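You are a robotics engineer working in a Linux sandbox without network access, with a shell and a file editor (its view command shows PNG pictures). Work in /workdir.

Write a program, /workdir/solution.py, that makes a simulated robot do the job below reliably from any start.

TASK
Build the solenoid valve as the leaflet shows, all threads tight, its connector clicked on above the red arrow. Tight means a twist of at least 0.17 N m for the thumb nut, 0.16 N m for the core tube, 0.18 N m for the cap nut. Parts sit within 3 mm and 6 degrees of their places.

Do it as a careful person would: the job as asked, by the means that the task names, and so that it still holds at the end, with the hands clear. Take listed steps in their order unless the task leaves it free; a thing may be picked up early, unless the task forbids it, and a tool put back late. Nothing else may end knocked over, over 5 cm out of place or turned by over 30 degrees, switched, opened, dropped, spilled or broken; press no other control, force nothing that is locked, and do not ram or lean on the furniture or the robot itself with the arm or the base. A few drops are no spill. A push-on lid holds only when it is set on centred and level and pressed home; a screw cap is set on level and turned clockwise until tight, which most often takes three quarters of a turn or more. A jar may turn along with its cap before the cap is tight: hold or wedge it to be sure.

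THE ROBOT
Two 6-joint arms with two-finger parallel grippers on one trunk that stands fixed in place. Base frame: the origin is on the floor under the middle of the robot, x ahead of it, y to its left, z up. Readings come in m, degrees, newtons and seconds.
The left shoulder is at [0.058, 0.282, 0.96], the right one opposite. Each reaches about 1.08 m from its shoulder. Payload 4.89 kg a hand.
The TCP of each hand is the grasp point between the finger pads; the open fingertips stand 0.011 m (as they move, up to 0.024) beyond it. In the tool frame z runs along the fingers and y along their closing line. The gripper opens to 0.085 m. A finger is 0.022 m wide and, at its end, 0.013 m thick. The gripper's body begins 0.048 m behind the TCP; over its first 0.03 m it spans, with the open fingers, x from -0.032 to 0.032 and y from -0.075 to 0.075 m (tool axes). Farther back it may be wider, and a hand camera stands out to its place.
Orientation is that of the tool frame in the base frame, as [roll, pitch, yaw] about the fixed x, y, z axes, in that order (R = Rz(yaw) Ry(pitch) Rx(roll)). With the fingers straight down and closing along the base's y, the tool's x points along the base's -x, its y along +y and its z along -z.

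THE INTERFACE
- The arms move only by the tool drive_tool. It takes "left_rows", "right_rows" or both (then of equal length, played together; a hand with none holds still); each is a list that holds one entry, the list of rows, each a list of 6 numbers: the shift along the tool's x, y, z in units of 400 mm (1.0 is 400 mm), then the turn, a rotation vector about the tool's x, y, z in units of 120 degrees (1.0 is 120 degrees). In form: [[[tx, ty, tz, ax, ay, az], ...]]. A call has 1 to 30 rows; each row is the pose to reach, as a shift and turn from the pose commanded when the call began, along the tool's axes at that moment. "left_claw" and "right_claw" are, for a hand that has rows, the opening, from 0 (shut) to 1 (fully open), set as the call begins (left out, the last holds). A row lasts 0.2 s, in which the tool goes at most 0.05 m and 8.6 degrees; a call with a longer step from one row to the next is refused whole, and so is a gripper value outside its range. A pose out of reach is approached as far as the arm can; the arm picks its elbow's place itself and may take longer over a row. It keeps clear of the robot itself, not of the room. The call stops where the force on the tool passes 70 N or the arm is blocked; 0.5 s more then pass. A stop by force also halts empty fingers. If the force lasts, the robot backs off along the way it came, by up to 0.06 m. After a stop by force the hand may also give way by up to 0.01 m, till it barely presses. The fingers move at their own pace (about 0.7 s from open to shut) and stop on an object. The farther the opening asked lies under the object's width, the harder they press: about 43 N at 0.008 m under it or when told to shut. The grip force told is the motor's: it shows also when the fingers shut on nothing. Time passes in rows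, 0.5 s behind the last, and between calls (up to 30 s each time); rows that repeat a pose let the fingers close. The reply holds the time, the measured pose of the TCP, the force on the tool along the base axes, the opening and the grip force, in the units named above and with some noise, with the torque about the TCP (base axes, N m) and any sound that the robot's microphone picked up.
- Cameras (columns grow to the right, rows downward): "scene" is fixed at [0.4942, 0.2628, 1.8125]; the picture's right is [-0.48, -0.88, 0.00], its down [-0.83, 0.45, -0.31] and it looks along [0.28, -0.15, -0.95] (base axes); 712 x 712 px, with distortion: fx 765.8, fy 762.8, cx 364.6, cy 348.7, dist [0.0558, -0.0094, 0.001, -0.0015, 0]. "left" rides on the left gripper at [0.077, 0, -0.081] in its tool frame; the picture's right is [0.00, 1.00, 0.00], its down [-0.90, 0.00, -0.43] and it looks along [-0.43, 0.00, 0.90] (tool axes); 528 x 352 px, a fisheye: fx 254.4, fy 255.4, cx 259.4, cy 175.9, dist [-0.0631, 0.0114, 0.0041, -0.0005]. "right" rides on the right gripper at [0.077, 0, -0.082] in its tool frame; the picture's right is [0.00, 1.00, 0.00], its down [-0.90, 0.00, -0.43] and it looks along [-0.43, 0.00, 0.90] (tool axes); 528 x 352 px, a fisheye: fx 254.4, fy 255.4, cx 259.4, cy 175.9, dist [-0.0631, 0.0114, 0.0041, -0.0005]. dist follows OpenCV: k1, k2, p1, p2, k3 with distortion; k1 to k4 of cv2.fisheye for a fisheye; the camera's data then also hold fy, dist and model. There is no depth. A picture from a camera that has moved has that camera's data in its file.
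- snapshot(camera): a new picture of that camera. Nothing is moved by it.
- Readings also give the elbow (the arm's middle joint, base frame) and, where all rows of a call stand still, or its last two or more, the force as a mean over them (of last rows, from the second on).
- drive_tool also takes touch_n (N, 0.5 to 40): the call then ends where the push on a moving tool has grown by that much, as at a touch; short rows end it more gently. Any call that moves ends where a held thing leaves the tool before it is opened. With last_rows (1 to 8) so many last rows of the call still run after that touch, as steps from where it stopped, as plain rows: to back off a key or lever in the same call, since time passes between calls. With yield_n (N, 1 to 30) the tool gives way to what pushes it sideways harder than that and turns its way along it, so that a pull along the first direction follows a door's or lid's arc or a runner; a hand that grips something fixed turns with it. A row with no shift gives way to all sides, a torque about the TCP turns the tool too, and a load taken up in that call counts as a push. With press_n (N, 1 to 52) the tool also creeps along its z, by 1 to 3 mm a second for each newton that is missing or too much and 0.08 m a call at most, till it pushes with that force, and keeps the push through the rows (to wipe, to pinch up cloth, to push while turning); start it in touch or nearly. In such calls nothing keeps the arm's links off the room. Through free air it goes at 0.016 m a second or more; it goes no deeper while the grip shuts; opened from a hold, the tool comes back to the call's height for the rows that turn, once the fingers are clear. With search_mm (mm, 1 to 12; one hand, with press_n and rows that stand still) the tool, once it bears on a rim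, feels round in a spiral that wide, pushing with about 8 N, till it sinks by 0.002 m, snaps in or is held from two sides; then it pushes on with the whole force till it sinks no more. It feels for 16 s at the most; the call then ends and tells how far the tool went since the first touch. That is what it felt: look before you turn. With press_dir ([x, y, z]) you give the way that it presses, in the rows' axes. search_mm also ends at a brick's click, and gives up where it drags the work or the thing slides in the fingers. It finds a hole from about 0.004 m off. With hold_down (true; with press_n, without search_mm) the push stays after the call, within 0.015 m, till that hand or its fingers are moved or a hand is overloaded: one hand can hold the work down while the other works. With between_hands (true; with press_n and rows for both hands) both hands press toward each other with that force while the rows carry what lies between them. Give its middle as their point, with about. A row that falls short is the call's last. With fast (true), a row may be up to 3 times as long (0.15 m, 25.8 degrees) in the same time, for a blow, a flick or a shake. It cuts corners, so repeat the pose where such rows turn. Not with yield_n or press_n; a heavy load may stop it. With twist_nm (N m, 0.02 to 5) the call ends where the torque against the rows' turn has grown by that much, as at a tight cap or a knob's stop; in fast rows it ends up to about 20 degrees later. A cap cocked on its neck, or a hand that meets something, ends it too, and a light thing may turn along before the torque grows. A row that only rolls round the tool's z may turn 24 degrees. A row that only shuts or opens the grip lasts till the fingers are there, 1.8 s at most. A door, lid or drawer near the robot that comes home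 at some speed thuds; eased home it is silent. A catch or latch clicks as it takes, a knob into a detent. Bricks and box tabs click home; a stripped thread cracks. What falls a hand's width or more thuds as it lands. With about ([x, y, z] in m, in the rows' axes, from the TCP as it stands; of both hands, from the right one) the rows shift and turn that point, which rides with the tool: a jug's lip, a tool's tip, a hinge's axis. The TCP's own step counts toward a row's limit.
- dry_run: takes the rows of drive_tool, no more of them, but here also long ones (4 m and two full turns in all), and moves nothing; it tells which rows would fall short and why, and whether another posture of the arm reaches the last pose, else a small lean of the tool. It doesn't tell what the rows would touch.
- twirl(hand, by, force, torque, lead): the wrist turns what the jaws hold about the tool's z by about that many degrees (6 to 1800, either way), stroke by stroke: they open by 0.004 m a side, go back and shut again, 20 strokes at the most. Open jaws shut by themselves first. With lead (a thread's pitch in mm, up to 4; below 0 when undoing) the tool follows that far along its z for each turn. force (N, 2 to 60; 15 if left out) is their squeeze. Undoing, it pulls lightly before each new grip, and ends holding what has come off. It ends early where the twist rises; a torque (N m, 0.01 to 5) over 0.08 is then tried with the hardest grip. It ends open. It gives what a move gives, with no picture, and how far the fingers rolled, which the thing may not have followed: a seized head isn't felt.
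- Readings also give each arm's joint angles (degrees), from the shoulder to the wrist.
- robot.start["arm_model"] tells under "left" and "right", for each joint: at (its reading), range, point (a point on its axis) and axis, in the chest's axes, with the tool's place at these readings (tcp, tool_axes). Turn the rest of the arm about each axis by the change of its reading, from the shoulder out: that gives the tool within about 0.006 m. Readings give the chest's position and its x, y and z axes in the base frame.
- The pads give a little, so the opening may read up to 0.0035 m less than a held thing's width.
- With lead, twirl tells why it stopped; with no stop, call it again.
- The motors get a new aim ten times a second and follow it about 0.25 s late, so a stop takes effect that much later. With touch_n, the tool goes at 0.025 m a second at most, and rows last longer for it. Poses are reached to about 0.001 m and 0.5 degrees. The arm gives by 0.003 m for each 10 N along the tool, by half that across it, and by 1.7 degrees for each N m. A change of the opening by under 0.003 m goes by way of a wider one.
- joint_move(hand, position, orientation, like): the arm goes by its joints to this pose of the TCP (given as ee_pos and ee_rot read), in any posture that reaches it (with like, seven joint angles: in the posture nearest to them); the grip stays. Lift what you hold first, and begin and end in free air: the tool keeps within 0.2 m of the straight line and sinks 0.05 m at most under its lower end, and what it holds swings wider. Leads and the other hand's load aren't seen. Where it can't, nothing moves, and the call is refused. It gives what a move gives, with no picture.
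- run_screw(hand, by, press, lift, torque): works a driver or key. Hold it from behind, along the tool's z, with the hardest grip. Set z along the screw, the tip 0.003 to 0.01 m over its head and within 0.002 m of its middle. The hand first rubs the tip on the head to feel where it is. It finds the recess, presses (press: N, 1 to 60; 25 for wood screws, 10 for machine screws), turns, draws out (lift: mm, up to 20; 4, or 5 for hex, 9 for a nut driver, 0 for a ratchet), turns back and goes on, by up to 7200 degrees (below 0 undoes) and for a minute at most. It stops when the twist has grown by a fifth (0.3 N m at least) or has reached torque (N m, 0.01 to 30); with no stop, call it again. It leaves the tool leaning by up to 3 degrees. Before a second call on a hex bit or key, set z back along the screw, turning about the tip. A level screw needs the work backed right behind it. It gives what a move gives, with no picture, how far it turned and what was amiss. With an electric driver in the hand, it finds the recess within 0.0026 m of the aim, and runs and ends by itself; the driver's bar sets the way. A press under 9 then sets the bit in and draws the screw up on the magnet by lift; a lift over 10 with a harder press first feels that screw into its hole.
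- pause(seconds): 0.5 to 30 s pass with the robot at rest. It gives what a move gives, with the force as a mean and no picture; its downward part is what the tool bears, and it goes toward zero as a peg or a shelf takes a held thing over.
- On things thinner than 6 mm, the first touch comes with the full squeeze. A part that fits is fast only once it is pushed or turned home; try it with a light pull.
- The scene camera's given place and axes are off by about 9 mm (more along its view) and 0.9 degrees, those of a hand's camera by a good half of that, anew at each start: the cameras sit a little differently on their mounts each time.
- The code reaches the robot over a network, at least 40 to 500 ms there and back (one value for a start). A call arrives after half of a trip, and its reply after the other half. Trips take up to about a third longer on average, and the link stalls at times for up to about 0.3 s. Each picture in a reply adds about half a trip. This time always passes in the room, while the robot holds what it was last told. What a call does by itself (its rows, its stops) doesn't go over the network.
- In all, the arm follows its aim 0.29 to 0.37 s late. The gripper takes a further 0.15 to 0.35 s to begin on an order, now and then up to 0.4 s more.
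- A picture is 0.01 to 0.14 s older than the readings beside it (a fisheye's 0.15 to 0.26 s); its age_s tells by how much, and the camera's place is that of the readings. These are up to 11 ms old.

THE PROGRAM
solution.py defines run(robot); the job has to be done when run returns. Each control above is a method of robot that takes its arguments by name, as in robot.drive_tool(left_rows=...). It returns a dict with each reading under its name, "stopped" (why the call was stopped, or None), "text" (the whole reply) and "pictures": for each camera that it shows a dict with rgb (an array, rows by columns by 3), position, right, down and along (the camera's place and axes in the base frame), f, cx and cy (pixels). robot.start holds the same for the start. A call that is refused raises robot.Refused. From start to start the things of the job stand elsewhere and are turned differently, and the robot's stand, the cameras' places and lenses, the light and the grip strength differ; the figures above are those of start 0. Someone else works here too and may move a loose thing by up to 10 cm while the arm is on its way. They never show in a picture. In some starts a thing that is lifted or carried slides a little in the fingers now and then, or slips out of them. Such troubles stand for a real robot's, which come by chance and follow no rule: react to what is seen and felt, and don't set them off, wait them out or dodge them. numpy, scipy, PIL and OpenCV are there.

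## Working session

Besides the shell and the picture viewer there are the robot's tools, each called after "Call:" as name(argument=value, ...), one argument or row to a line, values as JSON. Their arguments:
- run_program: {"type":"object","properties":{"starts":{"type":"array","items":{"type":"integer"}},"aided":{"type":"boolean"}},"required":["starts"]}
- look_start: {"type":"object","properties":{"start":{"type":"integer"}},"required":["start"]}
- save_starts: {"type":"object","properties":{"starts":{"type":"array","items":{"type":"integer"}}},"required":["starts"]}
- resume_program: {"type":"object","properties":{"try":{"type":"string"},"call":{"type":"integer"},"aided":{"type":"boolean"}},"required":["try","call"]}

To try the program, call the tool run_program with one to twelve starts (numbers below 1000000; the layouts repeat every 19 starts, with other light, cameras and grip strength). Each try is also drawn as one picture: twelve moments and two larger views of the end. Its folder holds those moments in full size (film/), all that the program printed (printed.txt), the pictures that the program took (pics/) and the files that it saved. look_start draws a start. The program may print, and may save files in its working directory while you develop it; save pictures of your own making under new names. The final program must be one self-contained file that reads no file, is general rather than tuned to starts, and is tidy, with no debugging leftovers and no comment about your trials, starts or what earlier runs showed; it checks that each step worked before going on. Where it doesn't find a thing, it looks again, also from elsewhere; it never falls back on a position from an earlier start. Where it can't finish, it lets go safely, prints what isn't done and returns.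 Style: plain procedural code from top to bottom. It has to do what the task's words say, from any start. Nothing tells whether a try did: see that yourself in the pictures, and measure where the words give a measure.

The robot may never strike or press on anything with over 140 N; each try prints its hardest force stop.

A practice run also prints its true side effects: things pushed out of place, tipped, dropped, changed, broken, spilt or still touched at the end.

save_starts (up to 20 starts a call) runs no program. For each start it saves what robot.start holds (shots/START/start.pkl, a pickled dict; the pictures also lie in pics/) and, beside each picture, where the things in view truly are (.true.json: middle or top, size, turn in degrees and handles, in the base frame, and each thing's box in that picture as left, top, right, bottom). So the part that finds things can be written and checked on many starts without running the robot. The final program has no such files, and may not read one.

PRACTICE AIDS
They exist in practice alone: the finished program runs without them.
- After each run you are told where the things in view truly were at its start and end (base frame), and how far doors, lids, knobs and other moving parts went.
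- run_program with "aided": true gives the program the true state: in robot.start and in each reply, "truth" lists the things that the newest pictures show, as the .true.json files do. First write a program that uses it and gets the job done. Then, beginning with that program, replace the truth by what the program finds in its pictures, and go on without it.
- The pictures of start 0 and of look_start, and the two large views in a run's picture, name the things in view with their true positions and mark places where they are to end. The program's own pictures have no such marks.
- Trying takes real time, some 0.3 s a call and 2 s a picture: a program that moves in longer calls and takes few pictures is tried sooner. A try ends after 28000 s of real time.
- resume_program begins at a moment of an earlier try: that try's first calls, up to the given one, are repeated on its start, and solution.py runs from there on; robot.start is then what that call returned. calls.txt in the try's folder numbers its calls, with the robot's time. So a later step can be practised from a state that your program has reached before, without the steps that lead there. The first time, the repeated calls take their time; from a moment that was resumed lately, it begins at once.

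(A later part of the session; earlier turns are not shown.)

```bash
cd /workdir; cat src/e_hold.py
```

```text
# ---------------------------------------------------------------- taking and setting down

def grip_prism(part):
    return SHAPES[part.name][GRIPS[part.name][0] if tilt_of(part.pose) < 15 else 0]


def grip_axis(part):
    """Which of its axes, x or y, the fingers close along on a square part."""
    axis = int(part.name in ('valve body', 'bonnet'))
    return axis if abs(part.pose[2, axis]) < 0.2 else 1 - axis


def grip_width(part):
    return 2 * grip_prism(part)[2 + grip_axis(part)]


def grip_yaws(part):
    """The tool's yaws at which the fingers close squarely on a part."""
    axis = part.pose[:3, 2]
    if not is_round(grip_prism(part)):
        across = part.pose[:3, grip_axis(part)]
    elif abs(axis[2]) < 0.97:
        across = np.cross(axis, (0, 0, 1))
    else:
        return np.arange(-220, 221, 10)
    return math.degrees(math.atan2(across[1], across[0])) + np.arange(-450, 451, 180) if abs(across[2]) < 0.2 else []


def grip_at(part, yaw, lean, turn=0):
    """The best stance of this yaw and lean to hold a part, and how good a hold it is. With turn, the part is to be
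    set down with the tool leaning so much more: fingertips that then stand out below it make it fall that far."""
    prism, tip = grip_prism(part), tip_reach(grip_width(part))
    axes = tool_at((0, 0, 0, yaw, lean))[:3, :3]
    corners = np.array([(-11, 0, tip), (11, 0, tip)]) @ axes.T
    points = apply(part.pose, cloud(SHAPES[part.name], 3))
    lowest = points[:, 2].min() + (GRIPS[part.name][1] if tilt_of(part.pose) < 15 else 1.8)
    line = apply(part.pose, np.outer(np.arange(prism[5], prism[6], 0.5), (0, 0, 1)))
    places = np.r_[line.mean(0)[:2], lowest - corners[:, 2].min()] + np.outer(np.arange(-50, 51), heading(yaw))

    def on_pads(points, edge):
        local = (points - places[:, None]) @ axes
        return (abs(local[..., 0]) < 11 + edge) & (local[..., 2] < tip + edge) & (local[..., 2] > tip - 37), local
    touching, local = on_pads(line, -0.5)
    worth = np.minimum(touching.sum(1) / 2, 9) - 0.2 * abs((local[..., 0] * touching).sum(1) / (touching.sum(1) + 1e-6))
    worth -= 0.3 * np.maximum(abs(np.arange(-50, 51) + tip * math.sin(math.radians(lean))) - 12, 0)
    wider = abs((points - line[0]) @ axes[:, 1]) > grip_width(part) / 2 + 1.2
    worth[on_pads(points[wider], 0)[0].any(1)] = -99
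    if turn:
        up = axes @ tool_at((0, 0, 0, yaw, lean + turn))[2, :3]
        worth -= 0.7 * np.maximum((points @ up).min() + 1.8 - ((places[:, None] + corners) @ up).min(1), 0)
    return np.r_[places[worth.argmax()], yaw, lean], worth.max()


def opening_for(part):
    return grip_width(part) + 11


def has_left(view, thing):
    """Whether a view shows bare mat where a thing near it should be."""
    mask = silhouette(view, shape_of(thing), thing.pose) > view.fingers
    return in_sight(view, middle_of(thing))[1] and mask.sum() > 200 and view.mat[mask].mean() > 0.8


def examine(hand, part, stance):
    """Looks closely at a part, at last from over a stance, to make sure of what it is and to learn just how it lies.
    Tells whether these pictures suffice: a fallen part has to be seen from all round."""
    place, wary = np.r_[middle_of(part)[:2], S.level[hand]], S.troubles or tilt_of(part.pose) > 15
    over = stance + (0, 0, max(prism[6] for prism in SHAPES[part.name]) / 2 + 12, 0, 0)
    above = over + np.r_[77 * heading(stance[3]), 0, 0]
    if stance[4] or room(hand, above + (0, 0, 40, 0, 0), 85, terrain()) < 8:
        above = over + np.r_[-45 * heading(bearing(hand, stance)), 0, 0] + (0, 0, 20, 0, 0)
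    views = views_round(hand, place) if wary else [view_from(hand, above)]
    travel(hand, over, min(85, opening_for(part) + 25))
    views.append(look(hand))
    others = [thing for thing in S.things if thing is not part]
    for thing in others if not S.troubles else ():
        if any(has_left(view, thing) for view in views):
            raise Trouble(f'the {thing.name} is not where it was')
    set_aside(views, others)
    pose = identify(views, part.name, place, 12)
    if pose is None or has_left(views[-1], new_thing(part.name, pose)):
        raise Trouble(f'the {part.name} is not where it seemed to be')
    part.pose = pose
    note('found', part.name, part.pose[:3, 3], round(yaw_of(part.pose), 1), round(tilt_of(part.pose)))
    return wary or tilt_of(pose) < 15


def take(hand, part, stance):
    """Goes down round a part and grips it."""
    width = grip_width(part)
    travel(hand, stance + (0, 0, 6, 0, 0), opening_for(part))
    centre(hand, np.zeros(3), stance, 1.0)
    shift(hand, (0, 0, stance[2] - tool(hand)[2, 3]), 5, touch_n=5)
    if tool(hand)[2, 3] > stance[2] + 2.5:
        raise Trouble(f'the fingers met something at the {part.name}')
    set_fingers(hand, width - 9)
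    part.in_tool, part.width = inv(tool(hand)) @ part.pose, gap(hand)
    part.in_tool[1, 3] = 0
    note('held', part.name, part.in_tool[:3, 3], gap(hand), S.last[hand + '_finger_force'])
    if not -3.5 < gap(hand) - width < 2.5:
        set_fingers(hand, opening_for(part))
        raise Trouble(f'the {part.name} is not gripped as meant')
    S.held[hand] = part


def let_go(hand):
    """Takes the weight off the fingers and opens them."""
    part, S.held[hand] = S.held[hand], None
    if force(hand)[2] > 3:
        shift(hand, (0, 0, 0.3 * force(hand)[2]))
    part.pose = tool(hand) @ part.in_tool
    set_fingers(hand, part.width + 9)


def free_spots(part, builders):
    """Places with room for a part, the handiest first: near to it, and in good reach of an arm that can build it."""
    free = cv2.distanceTransform(np.uint8(heights([part]) == 0), cv2.DIST_L2, 5)[::10, ::10] * CELL
    spots = GROUND[::10, ::10] + (0, 0, S.table)
    long, wide = (max(prism[side] for prism in SHAPES[part.name]) for side in (2, 3))
    good = (free > wide + 22) & (spots[..., 0] > 650) & (abs(spots[..., 1]) < 450)
    good[good] = [any(wrist_joints(hand, np.r_[spot + (0, 0, 90), 0, 0], 35) is not None for hand in builders)
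                  for spot in spots[good]]
    cost = norm(spots - middle_of(part)) - 6 * np.minimum(free, long + 55) + 3 * np.maximum(720 - spots[..., 0], 0)
    return spots[good][cost[good].argsort()]


def set_down_stances(hand, part, yaw_now, lean, spots, maps):
    """Stances of this lean that bring a held part down on one of the spots, the handiest first."""
    for least in (12, 4):
        for spot in spots[:150:3]:
            for yaw in yaw_now + np.array([0, 30, -30, 60, -60, 90, -90, 130, -130, 180, -180]):
                axes = tool_at((0, 0, 0, yaw, lean))
                points = apply(axes @ part.in_tool, cloud(SHAPES[part.name], 3))
                tips = apply(axes, np.array([(x, 0, tip_reach(part.width)) for x in (-11, 11)]))
                sink = min(points[:, 2].min(), tips[:, 2].min() - 1.5)
                stance = np.r_[spot - np.r_[points.mean(0)[:2], sink], yaw, lean]
                if wrist_joints(hand, stance + (0, 0, 20, 0, 0), 3) is not None and \
                        room(hand, stance, part.width + 9, maps, part) >= least:
                    yield stance


def landing(name, pose):
    """The pose in which a part comes to rest when it is let go just over the bench."""
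    points = cloud(SHAPES[name], 3)
    if tilt_of(pose) < 50:
        level = frame(turn=(0, 0, yaw_of(pose)))
        pose = frame(apply(pose, points).mean(0) - apply(level, points).mean(0)) @ level
    return frame((0, 0, S.table - apply(pose, points)[:, 2].min())) @ pose


def set_down(hand, stance):
    """Carries the held part to a stance and lets it go there, once the bench bears it."""
    part = S.held[hand]
    travel(hand, stance + (0, 0, 10, 0, 0))
    shift(hand, (0, 0, stance[2] - 1 - tool(hand)[2, 3]), 2, touch_n=4)
    check_grip(hand)
    note('set down', part.name, tool(hand)[2, 3] - stance[2])
    let_go(hand)
    part.pose = landing(part.name, part.pose)


def restagings(part, builders, maps):
    """Hands, grips and stances to set down at, that leave a part in a builder's reach and, if it can be, more upright."""
    spots, tilt = free_spots(part, builders), tilt_of(part.pose)
    points = cloud(SHAPES[part.name], 3)
    tipping = math.degrees(math.atan2(points[points[:, 2] < 1, 0].max(), points[:, 2].mean()))
    goals = [] if tilt < 15 else [(0, 0), (tipping / 3, 2), (tipping * 0.6, 4)] + \
        [(tilt_of(rest), 12) for rest in rest_poses(part.name) if 15 < tilt_of(rest) < tilt - 25]
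    offers = []
    for hand in HANDS:
        for yaw in grip_yaws(part)[::1 if tilt < 175 else 2]:
            ahead = math.degrees(math.atan2(part.pose[:3, 2] @ heading(yaw), part.pose[2, 2]))
            for turn, cost in [(0, 25)] + [(sign * (abs(ahead) - goal), cost) for goal, cost in goals
                                           for sign in ((1, -1) if tilt > 175 else (np.sign(ahead),))]:
                for lean in range(-66, 40, 6) if turn else (0, -15, -25, -35, -43, -50, -57, 15, 28):
                    if -67 < lean + turn < 40:
                        stance, worth = grip_at(part, yaw, lean, turn)
                        space = worth > 1.5 and room(hand, stance, opening_for(part), maps)
                        if space and wrist_joints(hand, stance + (0, 0, 30, 0, 0)) is not None:
                            ease = 4 * (wrist_joints(hand, stance, 12) is not None) - abs(lean) / 15 - \
                                abs(yaw - stance_of(hand)[3]) / 150
                            offers.append((worth + 3 * math.log(space) + ease - cost, hand, stance, turn))
    offers.sort(key=lambda offer: -offer[0])
    for _, hand, stance, turn in offers[:12] + [offer for offer in offers[12:] if not offer[3]][:4]:
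        part.in_tool, part.width = inv(tool_at(stance)) @ part.pose, grip_width(part)
        for goal in islice(set_down_stances(hand, part, stance[3], stance[4] + turn, spots, maps), 0, 60, 4):
            yield hand, stance, goal
```

```bash
cd /workdir; cat src/f_build.py
```

```text
# ---------------------------------------------------------------- building

def place_of(step, valve):
    return valve @ frame((step.x, step.y, step.seat))


def work_stance(step, valve, yaw, height):
    """The upright stance with the fingertips at this height over the bench, at a step's place."""
    return np.r_[place_of(step, valve)[:2, 3], valve[2, 3] + height + 24, yaw, 0]


def builders(step, valve, spare=3):
    """The arms that reach a step's place with the fingers straight down."""
    height = max(step.mouth, 60, 136 * (step.mouth > 110 or step.y != 0)) + slack(step.name) + 2 + GRIPS[step.name][1]
    return [hand for hand in HANDS if wrist_joints(hand, work_stance(step, valve, 0, height), spare) is not None]


def bring_valve_in_reach():
    """Drags the valve the least way that brings all its places into the reach of an arm."""
    for _ in range(4):
        valve, maps = S.valve, terrain([S.valve])
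        if all(builders(step, valve.pose) for step in STEPS[S.done:]):
            return
        moves = sorted(((far, way, turn) for far in range(10, 130, 6) for way in range(110, 251, 10)
                        for turn in range(-24, 25, 8)), key=lambda move: move[0] + abs(move[2]) / 2 + 40 * (move[0] > 45))
        grips = [(hand, grip_at(valve, yaw, lean)[0]) for lean in (0, -15, 15, -30, 28)
                 for hand in HANDS for yaw in grip_yaws(valve)]
        grips = [(hand, stance) for hand, stance in grips
                 if wrist_joints(hand, stance + (0, 0, 50, 0, 0), 3) is not None and room(hand, stance, 70, maps)]
        for far, way, turn in moves:
            place = valve.pose[:3, 3]
            change = [frame(place + share * far * heading(way), (0, 0, share * turn)) @ frame(-place)
                      for share in (0.25, 0.5, 0.75, 1)]
            if all(builders(step, change[-1] @ valve.pose, 7) for step in STEPS[S.done:]) and \
                    not any(maps[4][cells(apply(c @ valve.pose, cloud(shape_of(valve), 4)))].any() for c in change):
                drags = [(hand, stance, np.r_[apply(change[-1], stance[:3]), stance[3] + turn, stance[4]])
                         for hand, stance in grips]
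                drags = [drag for drag in drags if room(drag[0], drag[2], 70, maps)]
                if drags:
                    break
        else:
            raise Trouble('no way to bring the valve into reach')
        hand, stance, goal = drags[0]
        note('drag', hand, far, way, turn, stance)
        sight_valve(hand)
        take(hand, valve, stance)
        follow(hand, resampled(np.array([stance_of(hand), goal]), 3, 1.5))
        let_go(hand)
        S.sighted = {}
        sight_valve(hand)
    raise Trouble('the valve does not come into reach')


def plan_build(part, step, hands, at_part, at_valve):
    """A hand, a grip and a yaw at the valve that take an upright part straight to its place; or None."""
    offers, square = [], not is_round(SHAPES[part.name][0])
    for hand in hands if tilt_of(part.pose) < 15 else ():
        valve = S.sighted.get(hand, S.valve.pose)
        facing = bearing(hand, valve[:3, 3]) + 9 * SIDE[hand]
        fits = lru_cache(None)(lambda yaw: room(hand, work_stance(step, valve, yaw, step.stop + GRIPS[part.name][1]),
                                                grip_width(part) + 14, at_valve))
        grip = grip_at(part, grip_yaws(part)[0], 0)[0]
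        for yaw in grip_yaws(part):
            stance = np.r_[grip[:3], yaw, 0]
            space = wrist_joints(hand, stance + (0, 0, 50, 0, 0), 3) is not None and \
                room(hand, stance, opening_for(part), at_part)
            turn = yaw_of(valve) - yaw_of(part.pose)
            ends = yaw + turn + np.arange(-720, 721, 180 if part.name == 'bonnet' else 360) if square else \
                round(facing, -1) + np.arange(-60, 61, 30)
            for end in ends if space else ():
                if abs(end - facing) < 160 and fits(end):
                    effort = abs(yaw - stance_of(hand)[3]) / 150 + abs(end - yaw) / 200 + abs(end - facing) / 300
                    reach = max(apart(stance, S.shoulder[hand]), apart(valve[:3, 3], S.shoulder[hand]))
                    offers.append((math.log(min(space, 12) * min(fits(end), 12)) - effort - reach / 200, hand, stance, end))
    return max(offers, key=lambda offer: offer[0])[1:] if offers else None


def plan_move(part, step, near_hand):
    """The next move with a part: hand, grip, and either the yaw at the valve or a stance to set it down at first.
    A part that stays lying is to lie across the arm, for so it can be stood up."""
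    hands = builders(step, S.valve.pose)
    for trim in (0, 6):
        maps = terrain([part], trim), terrain([part, S.valve])
        plan = near_hand in hands and plan_build(part, step, [near_hand], *maps) or plan_build(part, step, hands, *maps)
        if plan:
            return *plan, None
        for hand, stance, goal in restagings(part, hands, maps[0]):
            landed = new_thing(part.name, landing(part.name, tool_at(goal) @ part.in_tool))
            across = abs(landed.pose[:3, 2] @ heading(bearing(hand, goal))) < 0.7
            if across if tilt_of(landed.pose) > 15 else plan_build(landed, step, hands, *maps):
                return hand, stance, None, goal
    raise Trouble(f'no way to take hold of the {part.name}')


def fetch(step):
    """Takes the step's part, first standing it up or moving it nearer if need be. Gives the hand and its yaw to be."""
    parts = [thing for thing in S.things if thing.name == step.name]
    if not parts:
        raise Trouble(f'the {step.name} has not been seen')
    part, examined = sorted(parts, key=lambda p: apart(p.pose[:3, 3], S.valve.pose[:3, 3]))[S.troubles // 2 % len(parts)], None
    S.tried.append((part.name, middle_of(part)))
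    for _ in range(14):
        hand, stance, yaw, goal = plan_move(part, step, examined)
        note('plan', part.name, 'build' if goal is None else 'restage', hand, stance, yaw, goal)
        if goal is None:
            sight_valve(hand)
        if examined != hand:
            examined = hand if examine(hand, part, stance) else None
            continue
        take(hand, part, stance)
        if goal is None:
            part.as_gripped = look(hand), part.in_tool
            return hand, yaw
        set_down(hand, goal)
        examined = None
    raise Trouble(f'the {step.name} can not be brought to the valve')


def foot(hand):
    """Where the held part's foot is; its height counts from the bench."""
    return (tool(hand) @ S.held[hand].in_tool)[:3, 3] - (0, 0, S.level[hand])


def check_hold(hand, view):
    """Sees how the part sits in the fingers now. A slide shows against the picture taken when it was gripped."""
    part = S.held[hand]
    shape, (before, in_tool) = SHAPES[part.name], part.as_gripped
    points = cloud(shape, 0.7 + shape[0][2] / 40)
    points = apply(in_tool, points[~hidden(shape, points, apply(inv(before.tool @ in_tool), camera(before)[:3, 3]))])
    uv, shown = in_sight(before, apply(before.tool, points))
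    then, slides, alike = sample(before.field, uv[None])[0], np.arange(0, slack(part.name), 0.4), []
    for slid in slides:
        uv, still = in_sight(view, apply(view.tool, points + (0, 0, slid)))
        a, b = then[shown & still].ravel(), sample(view.field, uv[None])[0][shown & still].ravel()
        alike.append(a @ b / (norm(a) * norm(b) + 1e-6))
    slid = slides[np.argmax(alike)] if max(alike) > max(alike[0] + 0.08, 0.35) else 0
    in_tool = frame((0, 0, slid)) @ in_tool
    seen = inv(view.tool) @ fit([view], shape, view.tool @ in_tool, (0.4, 0.4, 1, 0, 0, 0 if is_round(shape[0]) else 3),
                                (2.5, 1.5, 1, 0.7))
    note('hold', part.name, 'slid %.1f alike %.2f %.2f' % (slid, alike[0], max(alike)), 'fit', seen[:3, 3] - in_tool[:3, 3],
         'yaw %.1f' % yaw_of(inv(in_tool) @ seen))
    seen[[0, 2], 3] = in_tool[[0, 2], 3]
    part.in_tool = seen


def check_valve(hand, view):
    """Makes sure that the valve still stands where it was sighted."""
    part, shape = S.held[hand], shape_of(S.valve)
    cover = [(SHAPES[part.name], tool(hand) @ part.in_tool)]
    pose = fit([view], shape, S.sighted[hand], (2, 2, 0, 0, 0, 2), (3, 2, 1, 0.7), cover)
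    moved = inv(S.sighted[hand]) @ pose
    note('valve', moved[:2, 3], 'yaw %.2f' % yaw_of(moved), 'sup %.2f' % support([view], shape, pose, cover))
    if support([view], shape, pose, cover) < 0.25 or norm(moved[:2, 3]) > 2.5 or abs(yaw_of(moved)) > 2:
        raise Trouble('the valve is not where it was')


def aim(hand, place, within):
    """Brings the held part over its place, turned as it has to be."""
    part = S.held[hand]
    for _ in range(0 if is_round(SHAPES[part.name][0]) else 3):
        turn = wrap(yaw_of(place) - yaw_of(tool(hand) @ part.in_tool), 180)
        if abs(turn) > 0.3:
            drive(hand, [frame(turn=(0, 0, -turn * share)) for share in (0.5, 1, 1)])
    centre(hand, part.in_tool[:3, 3], place[:3, 3], within)


def lower(hand, height):
    """Lowers the held part's foot gently to a height; tells whether it touched on the way."""
    touched = shift(hand, (0, 0, height - foot(hand)[2]), 1.3, touch_n=3)
    check_grip(hand)
    return bool(touched)


def feel_in(hand, place):
    """Rubs the held part lightly over ever farther points round its place, giving way where it is pushed aside.
    Tells whether it sank."""
    top = foot(hand)[2]
    for k in range(12):
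        way, push = (place[:3, 3] + 0.5 * math.sqrt(k) * heading(137.5 * k) - foot(hand))[:2], force(hand)[:2]
        way = np.r_[way / 4 + push / 6 if norm(push) > 2.2 else way, 0] @ tool(hand)[:3, :3]
        drive(hand, [frame(way * share) for share in (0.33, 0.67, 1, 1)], press_n=3)
        check_grip(hand)
        if foot(hand)[2] < top - 1.5:
            note('felt in', k, (foot(hand) - place[:3, 3])[:2], foot(hand)[2] - top, force(hand))
            return True
    return False


def insert(hand, step, place):
    """Lowers the held part into its place, feeling for the way in where it meets a rim."""
    part, near = S.held[hand], min(2.5, (step.mouth - step.stop) / 2)
    for _ in range(3):
        view = look(hand)
        check_hold(hand, view)
        check_valve(hand, view)
        aim(hand, place, 1.0)
        if not lower(hand, step.mouth + 3):
            aim(hand, place, 0.4)
        off = foot(hand) - place[:3, 3]
        for _ in range(8):
            touched = lower(hand, step.stop - 4)
            note('down', part.name, 'aimed', off[:2], 'at', (foot(hand) - place[:3, 3])[:2], 'over stop %.1f' % (foot(hand)[2] - step.stop), force(hand), touched)
            if not touched:
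                raise Trouble(f'nothing bears the {part.name}')
            if clicks_on(hand, step) if step.y else foot(hand)[2] < step.stop + near:
                return
            if not feel_in(hand, place):
                break
        shift(hand, (0, 0, step.mouth + slack(part.name) - foot(hand)[2]), 3)
    raise Trouble(f'the {part.name} does not go in')


def tighten(hand, step):
    """Twists a part by its widest rim with the hardest grip; tells whether it stood the twist that it needs."""
    valve, width = S.sighted[hand], 2 * max(prism[2] for prism in SHAPES[step.name])
    facing = bearing(hand, valve[:3, 3]) + 9 * SIDE[hand]
    stance = work_stance(step, valve, facing + wrap(yaw_of(valve) + 15 - facing, 180), step.rim + tip_reach(width) - 24)
    for twist in (TIGHT, TIGHT, step.twist + 0.04, step.twist + 0.02, step.twist):
        follow(hand, resampled(np.array([stance_of(hand), np.r_[stance[:2], tool(hand)[2, 3], stance[3:]]]), 5, 7), width + 9)
        centre(hand, np.zeros(3), stance, 0.6)
        shift(hand, (0, 0, stance[2] - tool(hand)[2, 3]), 3, touch_n=5)
        set_fingers(hand, 0)
        gripped, before = abs(gap(hand) - width) < 3, stance_of(hand)[3]
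        stopped = gripped and drive(hand, [frame(turn=(0, 0, angle + 1)) for angle in range(30)], twist_nm=twist)
        note('tighten', step.name, twist, 'went %.1f' % (before - stance_of(hand)[3]), gap(hand), S.last[hand + '_finger_force'], force(hand), stopped)
        set_fingers(hand, width + 9)
        if stopped and 'torque grew' in stopped:
            return True
    return False


def screw(hand, step):
    """Runs the part down its thread and tightens it."""
    valve, turns = S.sighted[hand], (step.stop - step.seat) / PITCH
    goal = work_stance(step, valve, bearing(hand, valve[:3, 3]) + 9 * SIDE[hand], step.tips)
    if apart(tool(hand)[:3, 3], goal) > 3:
        travel(hand, goal, grip_width(new_thing(step.name, np.eye(4))) + 9)
    for turn in range(1, round(turns) + 4):
        if tilt_of(tool(hand)) < 179.1:
            follow(hand, [stance_of(hand) * (1, 1, 1, 1, 0)] * 2)
        if abs(goal[2] - tool(hand)[2, 3]) > 0.9:
            shift(hand, (0, 0, goal[2] - tool(hand)[2, 3]), 4, touch_n=6)
        centre(hand, np.zeros(3), goal, 0.6)
        S.last = S.robot.twirl(hand=hand, by=360, lead=PITCH, torque=TIGHT)
        stopped = S.last['stopped'] or ''
        if stopped or turn > turns:
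            note('screwed', step.name, turn, S.last.get('fingers rolled'), stopped)
        if 'torque asked for' in stopped or (stopped or turn > turns) and tighten(hand, step):
            return
    raise Trouble(f'the {step.name} does not get tight')


def clicks_on(hand, step):
    """Presses the held connector, and tells whether it went home."""
    for push in (14, 19) if foot(hand)[2] < step.mouth + 2 else ():
        drive(hand, [np.eye(4)] * 8, press_n=push)
        note('pressed', push, foot(hand)[2] - step.seat, force(hand), [l for l in S.last['text'].split('\n') if 'heard' in l])
        check_grip(hand)
        if 'snap' in S.last['text'] or 'click' in S.last['text']:
            return True
    return False


def built(steps):
    """What these steps add to the valve body's shape."""
    return tuple((x + step.x, y + step.y, hx, hy, corner, z0 + step.seat, z1 + step.seat, sign) for step in steps
                 for x, y, hx, hy, corner, z0, z1, sign in SHAPES[step.name] if sign > 0 or z1 > 25)


def inspect(hand, step):
    """Looks at a step's part on the valve. Gives its pose against its place, and how well the pictures bear it out."""
    valve = sight_valve(hand)
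    shape, place = SHAPES[step.name], place_of(step, valve)
    cover = [(SHAPES['valve body'] + built(other for other in STEPS[:S.done] if other is not step), valve)]
    facing = bearing(hand, place[:3, 3]) + 9 * SIDE[hand]
    yaws = facing + np.array([45, -45]) * np.sign(stance_of(hand)[3] - facing + 1e-6)
    views = [view_from(hand, work_stance(step, valve, yaw, step.stop + 20) + np.r_[25 * heading(yaw), 0, 0]) for yaw in yaws]
    give = (1, 1, 0.3, 0.5, 0.5, 0 if is_round(shape[0]) else 4)
    tries = [fit(views, shape, frame((0, 0, high)) @ place, give, (2, 1.5, 1, 0.7), cover) for high in (0, 4, 8, 13, 18)]
    scores = [support(views, shape, pose, cover) for pose in tries]
    best = int(np.argmax(np.array(scores) - (0, 0.1, 0.1, 0.1, 0.1)))
    off = inv(place) @ tries[best]
    note('inspected', step.name, off[:3, 3], 'tilt %.1f yaw %.1f' % (tilt_of(off), yaw_of(off)), np.array(scores))
    return off, scores[best]


def is_there(hand, step):
    """Whether a part that has gone from the bench sits at its place already."""
    on_bench, to_build = ([thing.name for thing in things].count(step.name) for things in (S.things, STEPS[S.done:]))
    if not S.troubles or on_bench == to_build:
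        return False
    S.valve.extra = built(STEPS[:S.done + 1])
    return inspect(hand, step)[1] > (0.25 if S.placed else 0.45)


def build(step):
    """Does one step of the leaflet, and sees that it worked."""
    bring_valve_in_reach()
    hand = min(builders(step, S.valve.pose), key=lambda h: apart(S.shoulder[h], S.valve.pose[:3, 3]) - 200 * (h in S.sighted))
    if not is_there(hand, step):
        S.valve.extra, S.placed = built(STEPS[:S.done]), False
        turned = yaw_of(inspect(hand, STEPS[9])[0]) if step.name == 'connector' else DRAG * (step.name == 'coil')
        hand, yaw = fetch(step)
        travel(hand, work_stance(step, S.sighted[hand], yaw, step.mouth + 10 + GRIPS[step.name][1]))
        insert(hand, step, place_of(step, S.sighted[hand] @ frame(turn=(0, 0, turned))))
        S.things = [thing for thing in S.things if thing is not S.held[hand]]
        S.valve.extra, S.placed = built(STEPS[:S.done + 1]), True
        let_go(hand)
    if step.twist:
        screw(hand, step)
    off, score = inspect(hand, step)
    if score < 0.2 or off[2, 3] > 3.5:
        raise Trouble(f'the {step.name} does not sit in its place')
    S.done, S.placed = S.done + 1, False


def make_safe():
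    """Sets down what a hand still holds, and takes both hands up."""
    for hand in HANDS:
        part = S.held[hand]
        try:
            if part and gap(hand) < part.width - 3:
                S.held[hand] = None
            elif part and part is not S.valve:
                shift(hand, (0, 0, 12), 4)
                stance = stance_of(hand)
                goal = next(set_down_stances(hand, part, *stance[3:], free_spots(part, [hand]), terrain([part])), None)
                if goal is not None:
                    set_down(hand, goal)
        except Trouble as trouble:
            print('While setting down:', trouble)
        if S.held[hand]:
            let_go(hand)
        if tool(hand)[2, 3] < S.table + 170:
            shift(hand, (0, 0, min(70, S.table + 175 - tool(hand)[2, 3])), 15)


def begin(robot):
    chest = np.array(robot.start['chest position'])
    vars(S).update(robot=robot, last=robot.start, table=740, wall=-900, done=0, troubles=0, sweeps=0, things=[], tried=[],
                   sighted={}, level={}, calibrated=False, placed=False,
                   valve=new_thing('valve body', None), held=dict.fromkeys(HANDS), mount={h: np.eye(4) for h in HANDS},
                   shoulder={h: 1000 * (chest + robot.start['arm_model'][h]['point'][0]) for h in HANDS},
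                   clutter=np.float32(np.clip(1.9 * (GROUND[..., 0] - 900), 80, 280)))


def run(robot):
    begin(robot)
    while S.done < len(STEPS) and S.troubles < 4 and S.last['t'] < 3000:
        try:
            if S.troubles or not S.sweeps:
                survey()
            build(STEPS[S.done])
            S.troubles = 0
        except (Trouble, robot.Refused) as trouble:
            note('TROUBLE', STEPS[S.done].name, trouble)
            S.troubles += 1
            make_safe()
    try:
        for hand in HANDS:
            travel(hand, parking(hand))
    except (Trouble, robot.Refused) as trouble:
        print('While parking:', trouble)
    print('Not done: ' + ', '.join(step.name for step in STEPS[S.done:]) if STEPS[S.done:] else 'The valve is built.')
```

```bash
cd /workdir; cat dev/rec.py dev/state.py dev/ex.py dev/exall.py tmp/m1.py dev/notes.sh dev/lg.sh; cat dev/mks.py
```

```text
# ---- development recorder
import pickle as _pickle, time as _time, traceback as _tb
np.set_printoptions(precision=2, suppress=True, linewidth=200)
OUT = None
class Spy:
    def __init__(self, robot, live=True):
        self.r = robot; self.start = robot.start; self.Refused = robot.Refused; self.n = 0; self.truth = robot.start.get('truth'); self.live = live
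        self.cpu = _time.process_time(); self.log = open('log.txt' if live else '/workdir/tmp/replay.txt', 'w', buffering=1)
        self.keep('start', {}, robot.start)
    def keep(self, name, kw, r):
        if self.live:
            r = dict(r)
            r['pictures'] = {c: dict(p, rgb=cv2.imencode('.png', p['rgb'])[1]) for c, p in (r.get('pictures') or {}).items()}
            with open('calls%02d.pkl' % (self.n // 300), 'ab') as f: _pickle.dump((name, kw, r), f)
    def __getattr__(self, name):
        def call(**kw):
            self.n += 1
            if self.n > 3000 or S.last['t'] > 5200: raise SystemExit('budget')
            cpu = _time.process_time() - self.cpu
            kw = PROVOKE(self, name, kw)
            try:
                r = getattr(self.r, name)(**kw)
            except self.Refused as e:
                self.keep(name, kw, {'refused': str(e)}); print(self.n, name, 'REFUSED', e, file=self.log)
                raise
            self.keep(name, kw, r)
            self.cpu = _time.process_time()
            if name == 'snapshot':
                self.truth = r.get('truth')
                print(self.n, S.last['t'], 'snap', kw['camera'][0], 'cpu %.1f' % cpu if cpu > 1 else '', file=self.log)
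            else:
                hs = [h for h in HANDS if h + '_rows' in kw or kw.get('hand') == h] or HANDS
                for h in hs:
                    extra = [l for l in r['text'].split('\n') if not l.startswith(('t:', 'left_', 'right_', 'chest', 'left joints', 'right joints'))]
                    rows = kw.get(h + '_rows')
                    print(self.n, r['t'], name[:5], h[0], {k: (round(v, 3) if isinstance(v, float) else v) for k, v in kw.items() if 'rows' not in k and k != 'hand'} or '', '' if rows is None else '%d %s' % (len(rows[0]), np.round(np.array(rows[0][-1]) * ([400] * 3 + [120] * 3), 1)),
                          '->', np.round(np.array(r[h + '_ee_pos']) * 1000, 1), r[h + '_ee_rot'], 'F', r.get(h + '_mean force') or r[h + '_contact_force'], 'T', r[h + '_wrist_torque'], 'g', round(r[h + '_finger_gap'] * 1000, 1), r[h + '_finger_force'], ' | '.join(extra), 'cpu %.1f' % cpu if cpu > 1 else '', file=self.log)
            return r
        return call
def PROVOKE(spy, name, kw): return kw
def _true(name, place):
    name = {'bonnet': 'valve bonnet', 'coil': 'valve coil'}.get(name, name)
    out = []
    for t in S.robot.truth or ():
        if t['name'] == name:
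            off = {'connector': 5.5, 'valve coil': 13.5}.get(name, 0)
            p = apply(frame(np.r_[np.array(t['centre'][:2]) * 1000, t['foot_top_z'][0] * 1000], (0, 0, t['yaw'])), np.array([0, off, 0.]))
            out.append((apart(p, place), '<true %s yaw %.0f tilt %.0f>' % (np.round(p, 0), t['yaw'], t['tilt'])))
    return min(out)[1] if out else ''
def note(*a):
    extra = ''
    if a[0] in ('seen', 'found'): extra = _true(a[1], a[3 if a[0] == 'seen' else 2])
    elif a[0] in ('calibrated', 'sighted'): extra = _true('valve body', a[2])
    elif a[0] in ('inspected', 'hold'): extra = _true(a[1], place_of(STEPS[S.done], S.valve.pose)[:3, 3])
    text = ' '.join(str(round(float(x), 2)) if isinstance(x, (float, np.floating)) else str(x) for x in a)
    print('# [%d %.0fs]' % (S.robot.n, S.last['t']), text, extra, file=S.robot.log)
    if OUT: OUT(a, text + ' ' + extra)
_run = run
def run(robot):
    try:
        _run(Spy(robot))
    except BaseException:
        _tb.print_exc(file=S.robot.log); print(_tb.format_exc()[-700:])
    print('# rss', __import__('resource').getrusage(0).ru_maxrss // 1024, 'cpu %.0f' % _time.process_time(), file=S.robot.log)
import sys; sys.path.insert(0,'/workdir/dev')
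from tools import *
def note(*a): print('   ',*a)
def restore(f):
    D=pickle.load(open(f,'rb')); things=[new_thing(*t) for t in D.pop('things')]
    vars(S).update(D); S.things=things; S.valve=[t for t in things if t.name=='valve body'][0]; S.held=dict.fromkeys(HANDS)
def dump(G,f):
    S=G['S']; pickle.dump({k:v for k,v in vars(S).items() if k not in('robot','things','valve','held')}|{'things':[(t.name,t.pose,t.extra) for t in S.things]},open(f,'wb'))
import sys; sys.path.insert(0,'/workdir/dev')
from surv import *
def open_ex(f):
    D=pickle.load(open(f,'rb')); S.mount=D['mount']; S.wall=D['wall']; S.table=740; S.tried=[]; S.level=D['level']
    views=[view(p) for p in D['pics']]; tcp=views[1].tool[:3,3]
    mine=[t for t in D['truth'] if nm(t)==D['name']]
    if not mine: return None
    t=min(mine,key=lambda t:apart(np.array(t['centre'])*1000,tcp))
    if apart(np.array(t['centre'])*1000,tcp)>45: return None
    others=[new_thing(nm(u),frame((0,0,u['foot_top_z'][0]*1000-740))@truth_pose(u)) for u in D['truth'] if u is not t and u['tilt']<10]
    S.valve=new_thing('valve body',np.eye(4)); set_aside(views,others)
    return D['name'],views,np.r_[np.array(t['centre'][:2])*1000,S.level[views[0].hand]],t
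def parts(views,name,shape,pose):
    fills,colours=[],[]
    for view in views:
        mask = np.uint8(silhouette(view, shape, pose) > view.known); labels = view.patches[mask > 0]
        if labels.any():
            left, top, width, height = cv2.boundingRect(mask)
            crop = np.s_[max(top - 20, 0):top + height + 20, max(left - 20, 0):left + width + 20]
            beyond = np.isin(view.patches[crop], labels[labels > 0]) > grown(mask[crop], 3)
            fills.append((labels > 0).sum() / (len(labels) + beyond.sum())); colours.append(colour_of(view, mask))
    return 'sup %s fill %s col %.2f'%(np.array([support([v],shape,pose) for v in views]),np.array(fills),colour_fit(name,np.mean(colours,0)) if colours else 0)
def show(v,shape,pose,text,half=30,n=185):
    c=cloud(shape,3).mean(0); a=draw(v,shape,pose,c,half,n,text=text); plain=draw(v,None,pose,c,half,n)
    w=SimpleNamespace(**vars(v)); w.rgb=np.float32(np.dstack([v.known*160,(v.patches>0)*200,v.mat*120]))
    return [plain,a,draw(w,shape,pose,c,half,n)]
"""All hypotheses for each close look -> tmp/hyp/"""
import sys; sys.path.insert(0,'/workdir/dev')
from ex import *
os.makedirs('/workdir/tmp/hyp',exist_ok=True)
def per_point(views,shape,pose):
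    return [edge_support(v,uv[None],n)[0] if len(uv) else np.zeros(0) for v in views for _,uv,n,_ in [model_edges(v,shape,pose,1.5)]]
def hyps(views,name,place,rests):
    shape=SHAPES[name]; out=[]
    for rest in rests:
        turns = not is_round(shape[0]) or 5 < tilt_of(rest) < 175
        step = 6 if shape[0][2] > 50 else 15
        found=[slide(views,shape,frame(place,(0,0,yaw))@rest,12,1.5) for yaw in range(0,360 if turns else 1,step)]
        sc=np.array([f[1] for f in found]); peaks=[i for i in np.argsort(-sc) if sc[i]>=max(sc[i-1],sc[(i+1)%len(sc)])][:4]
        for i in peaks:
            pose=fit(views, shape, slide(views, shape, found[i][0], 4)[0], (3, 3, 0, 0, 0, 8 * turns), (3, 2, 1.5, 1))
            cols=[colour_of(v,np.uint8(silhouette(v,shape,pose)>v.known)) for v in views]
            out.append(dict(name=name,pose=pose,pts=per_point(views,shape,pose),like=likeness(views,name,shape,pose),cols=cols))
    return out
for f in sys.argv[1:]:
    r=open_ex(f)
    if not r: continue
    name,views,place,t=r
    H=hyps(views,name,place,rest_poses(name))
    for other in SHAPES:
        if other not in (name,'valve body') and (max(SHAPES[name][0][2:4])<20)==(max(SHAPES[other][0][2:4])<20): H+=hyps(views,other,place,[np.eye(4)])
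    pickle.dump((name,t,place,H),open(f.replace('/ex/','/hyp/'),'wb'))
import sys; sys.path.insert(0,'/workdir/dev')
from mock import *
trial(int(sys.argv[1]), None)
#!/bin/bash
# notes.sh run [pattern to keep] [width]
grep '^#' runs/$1/log.txt | sed 's/np.float64(\([^)]*\))/\1/g; s/  */ /g; s/^# //; s/\[ /[/g; s/ \]/]/g' | grep -E "${2:-.}" | cut -c1-${3:-170}
#!/bin/bash
# lg.sh run from to
awk -v a=$2 -v b=$3 '{if ($1!="#") n=$1; if (n>=a && n<=b) print}' runs/$1/log.txt | sed "s/stopped: the force on the tool changed by as much as wa.*/TOUCH/; s/'left_claw'/c/; s/'right_claw'/c/; s/  */ /g; s/ T \[[^]]*\]//; s/drive //" | cut -c1-${4:-200}
import json, sys
V=[[round(x,3) for x in [t for t in json.load(open('/workdir/shots/%d/pics/000_scene.true.json'%k))['things'] if t['name']=='valve body'][0]['centre'][:2]] for k in range(19)]
open('/workdir/tmp/scr.py','w').write(open('/workdir/dev/scramble.py').read()%(V,sys.argv[1])); print(V)
```

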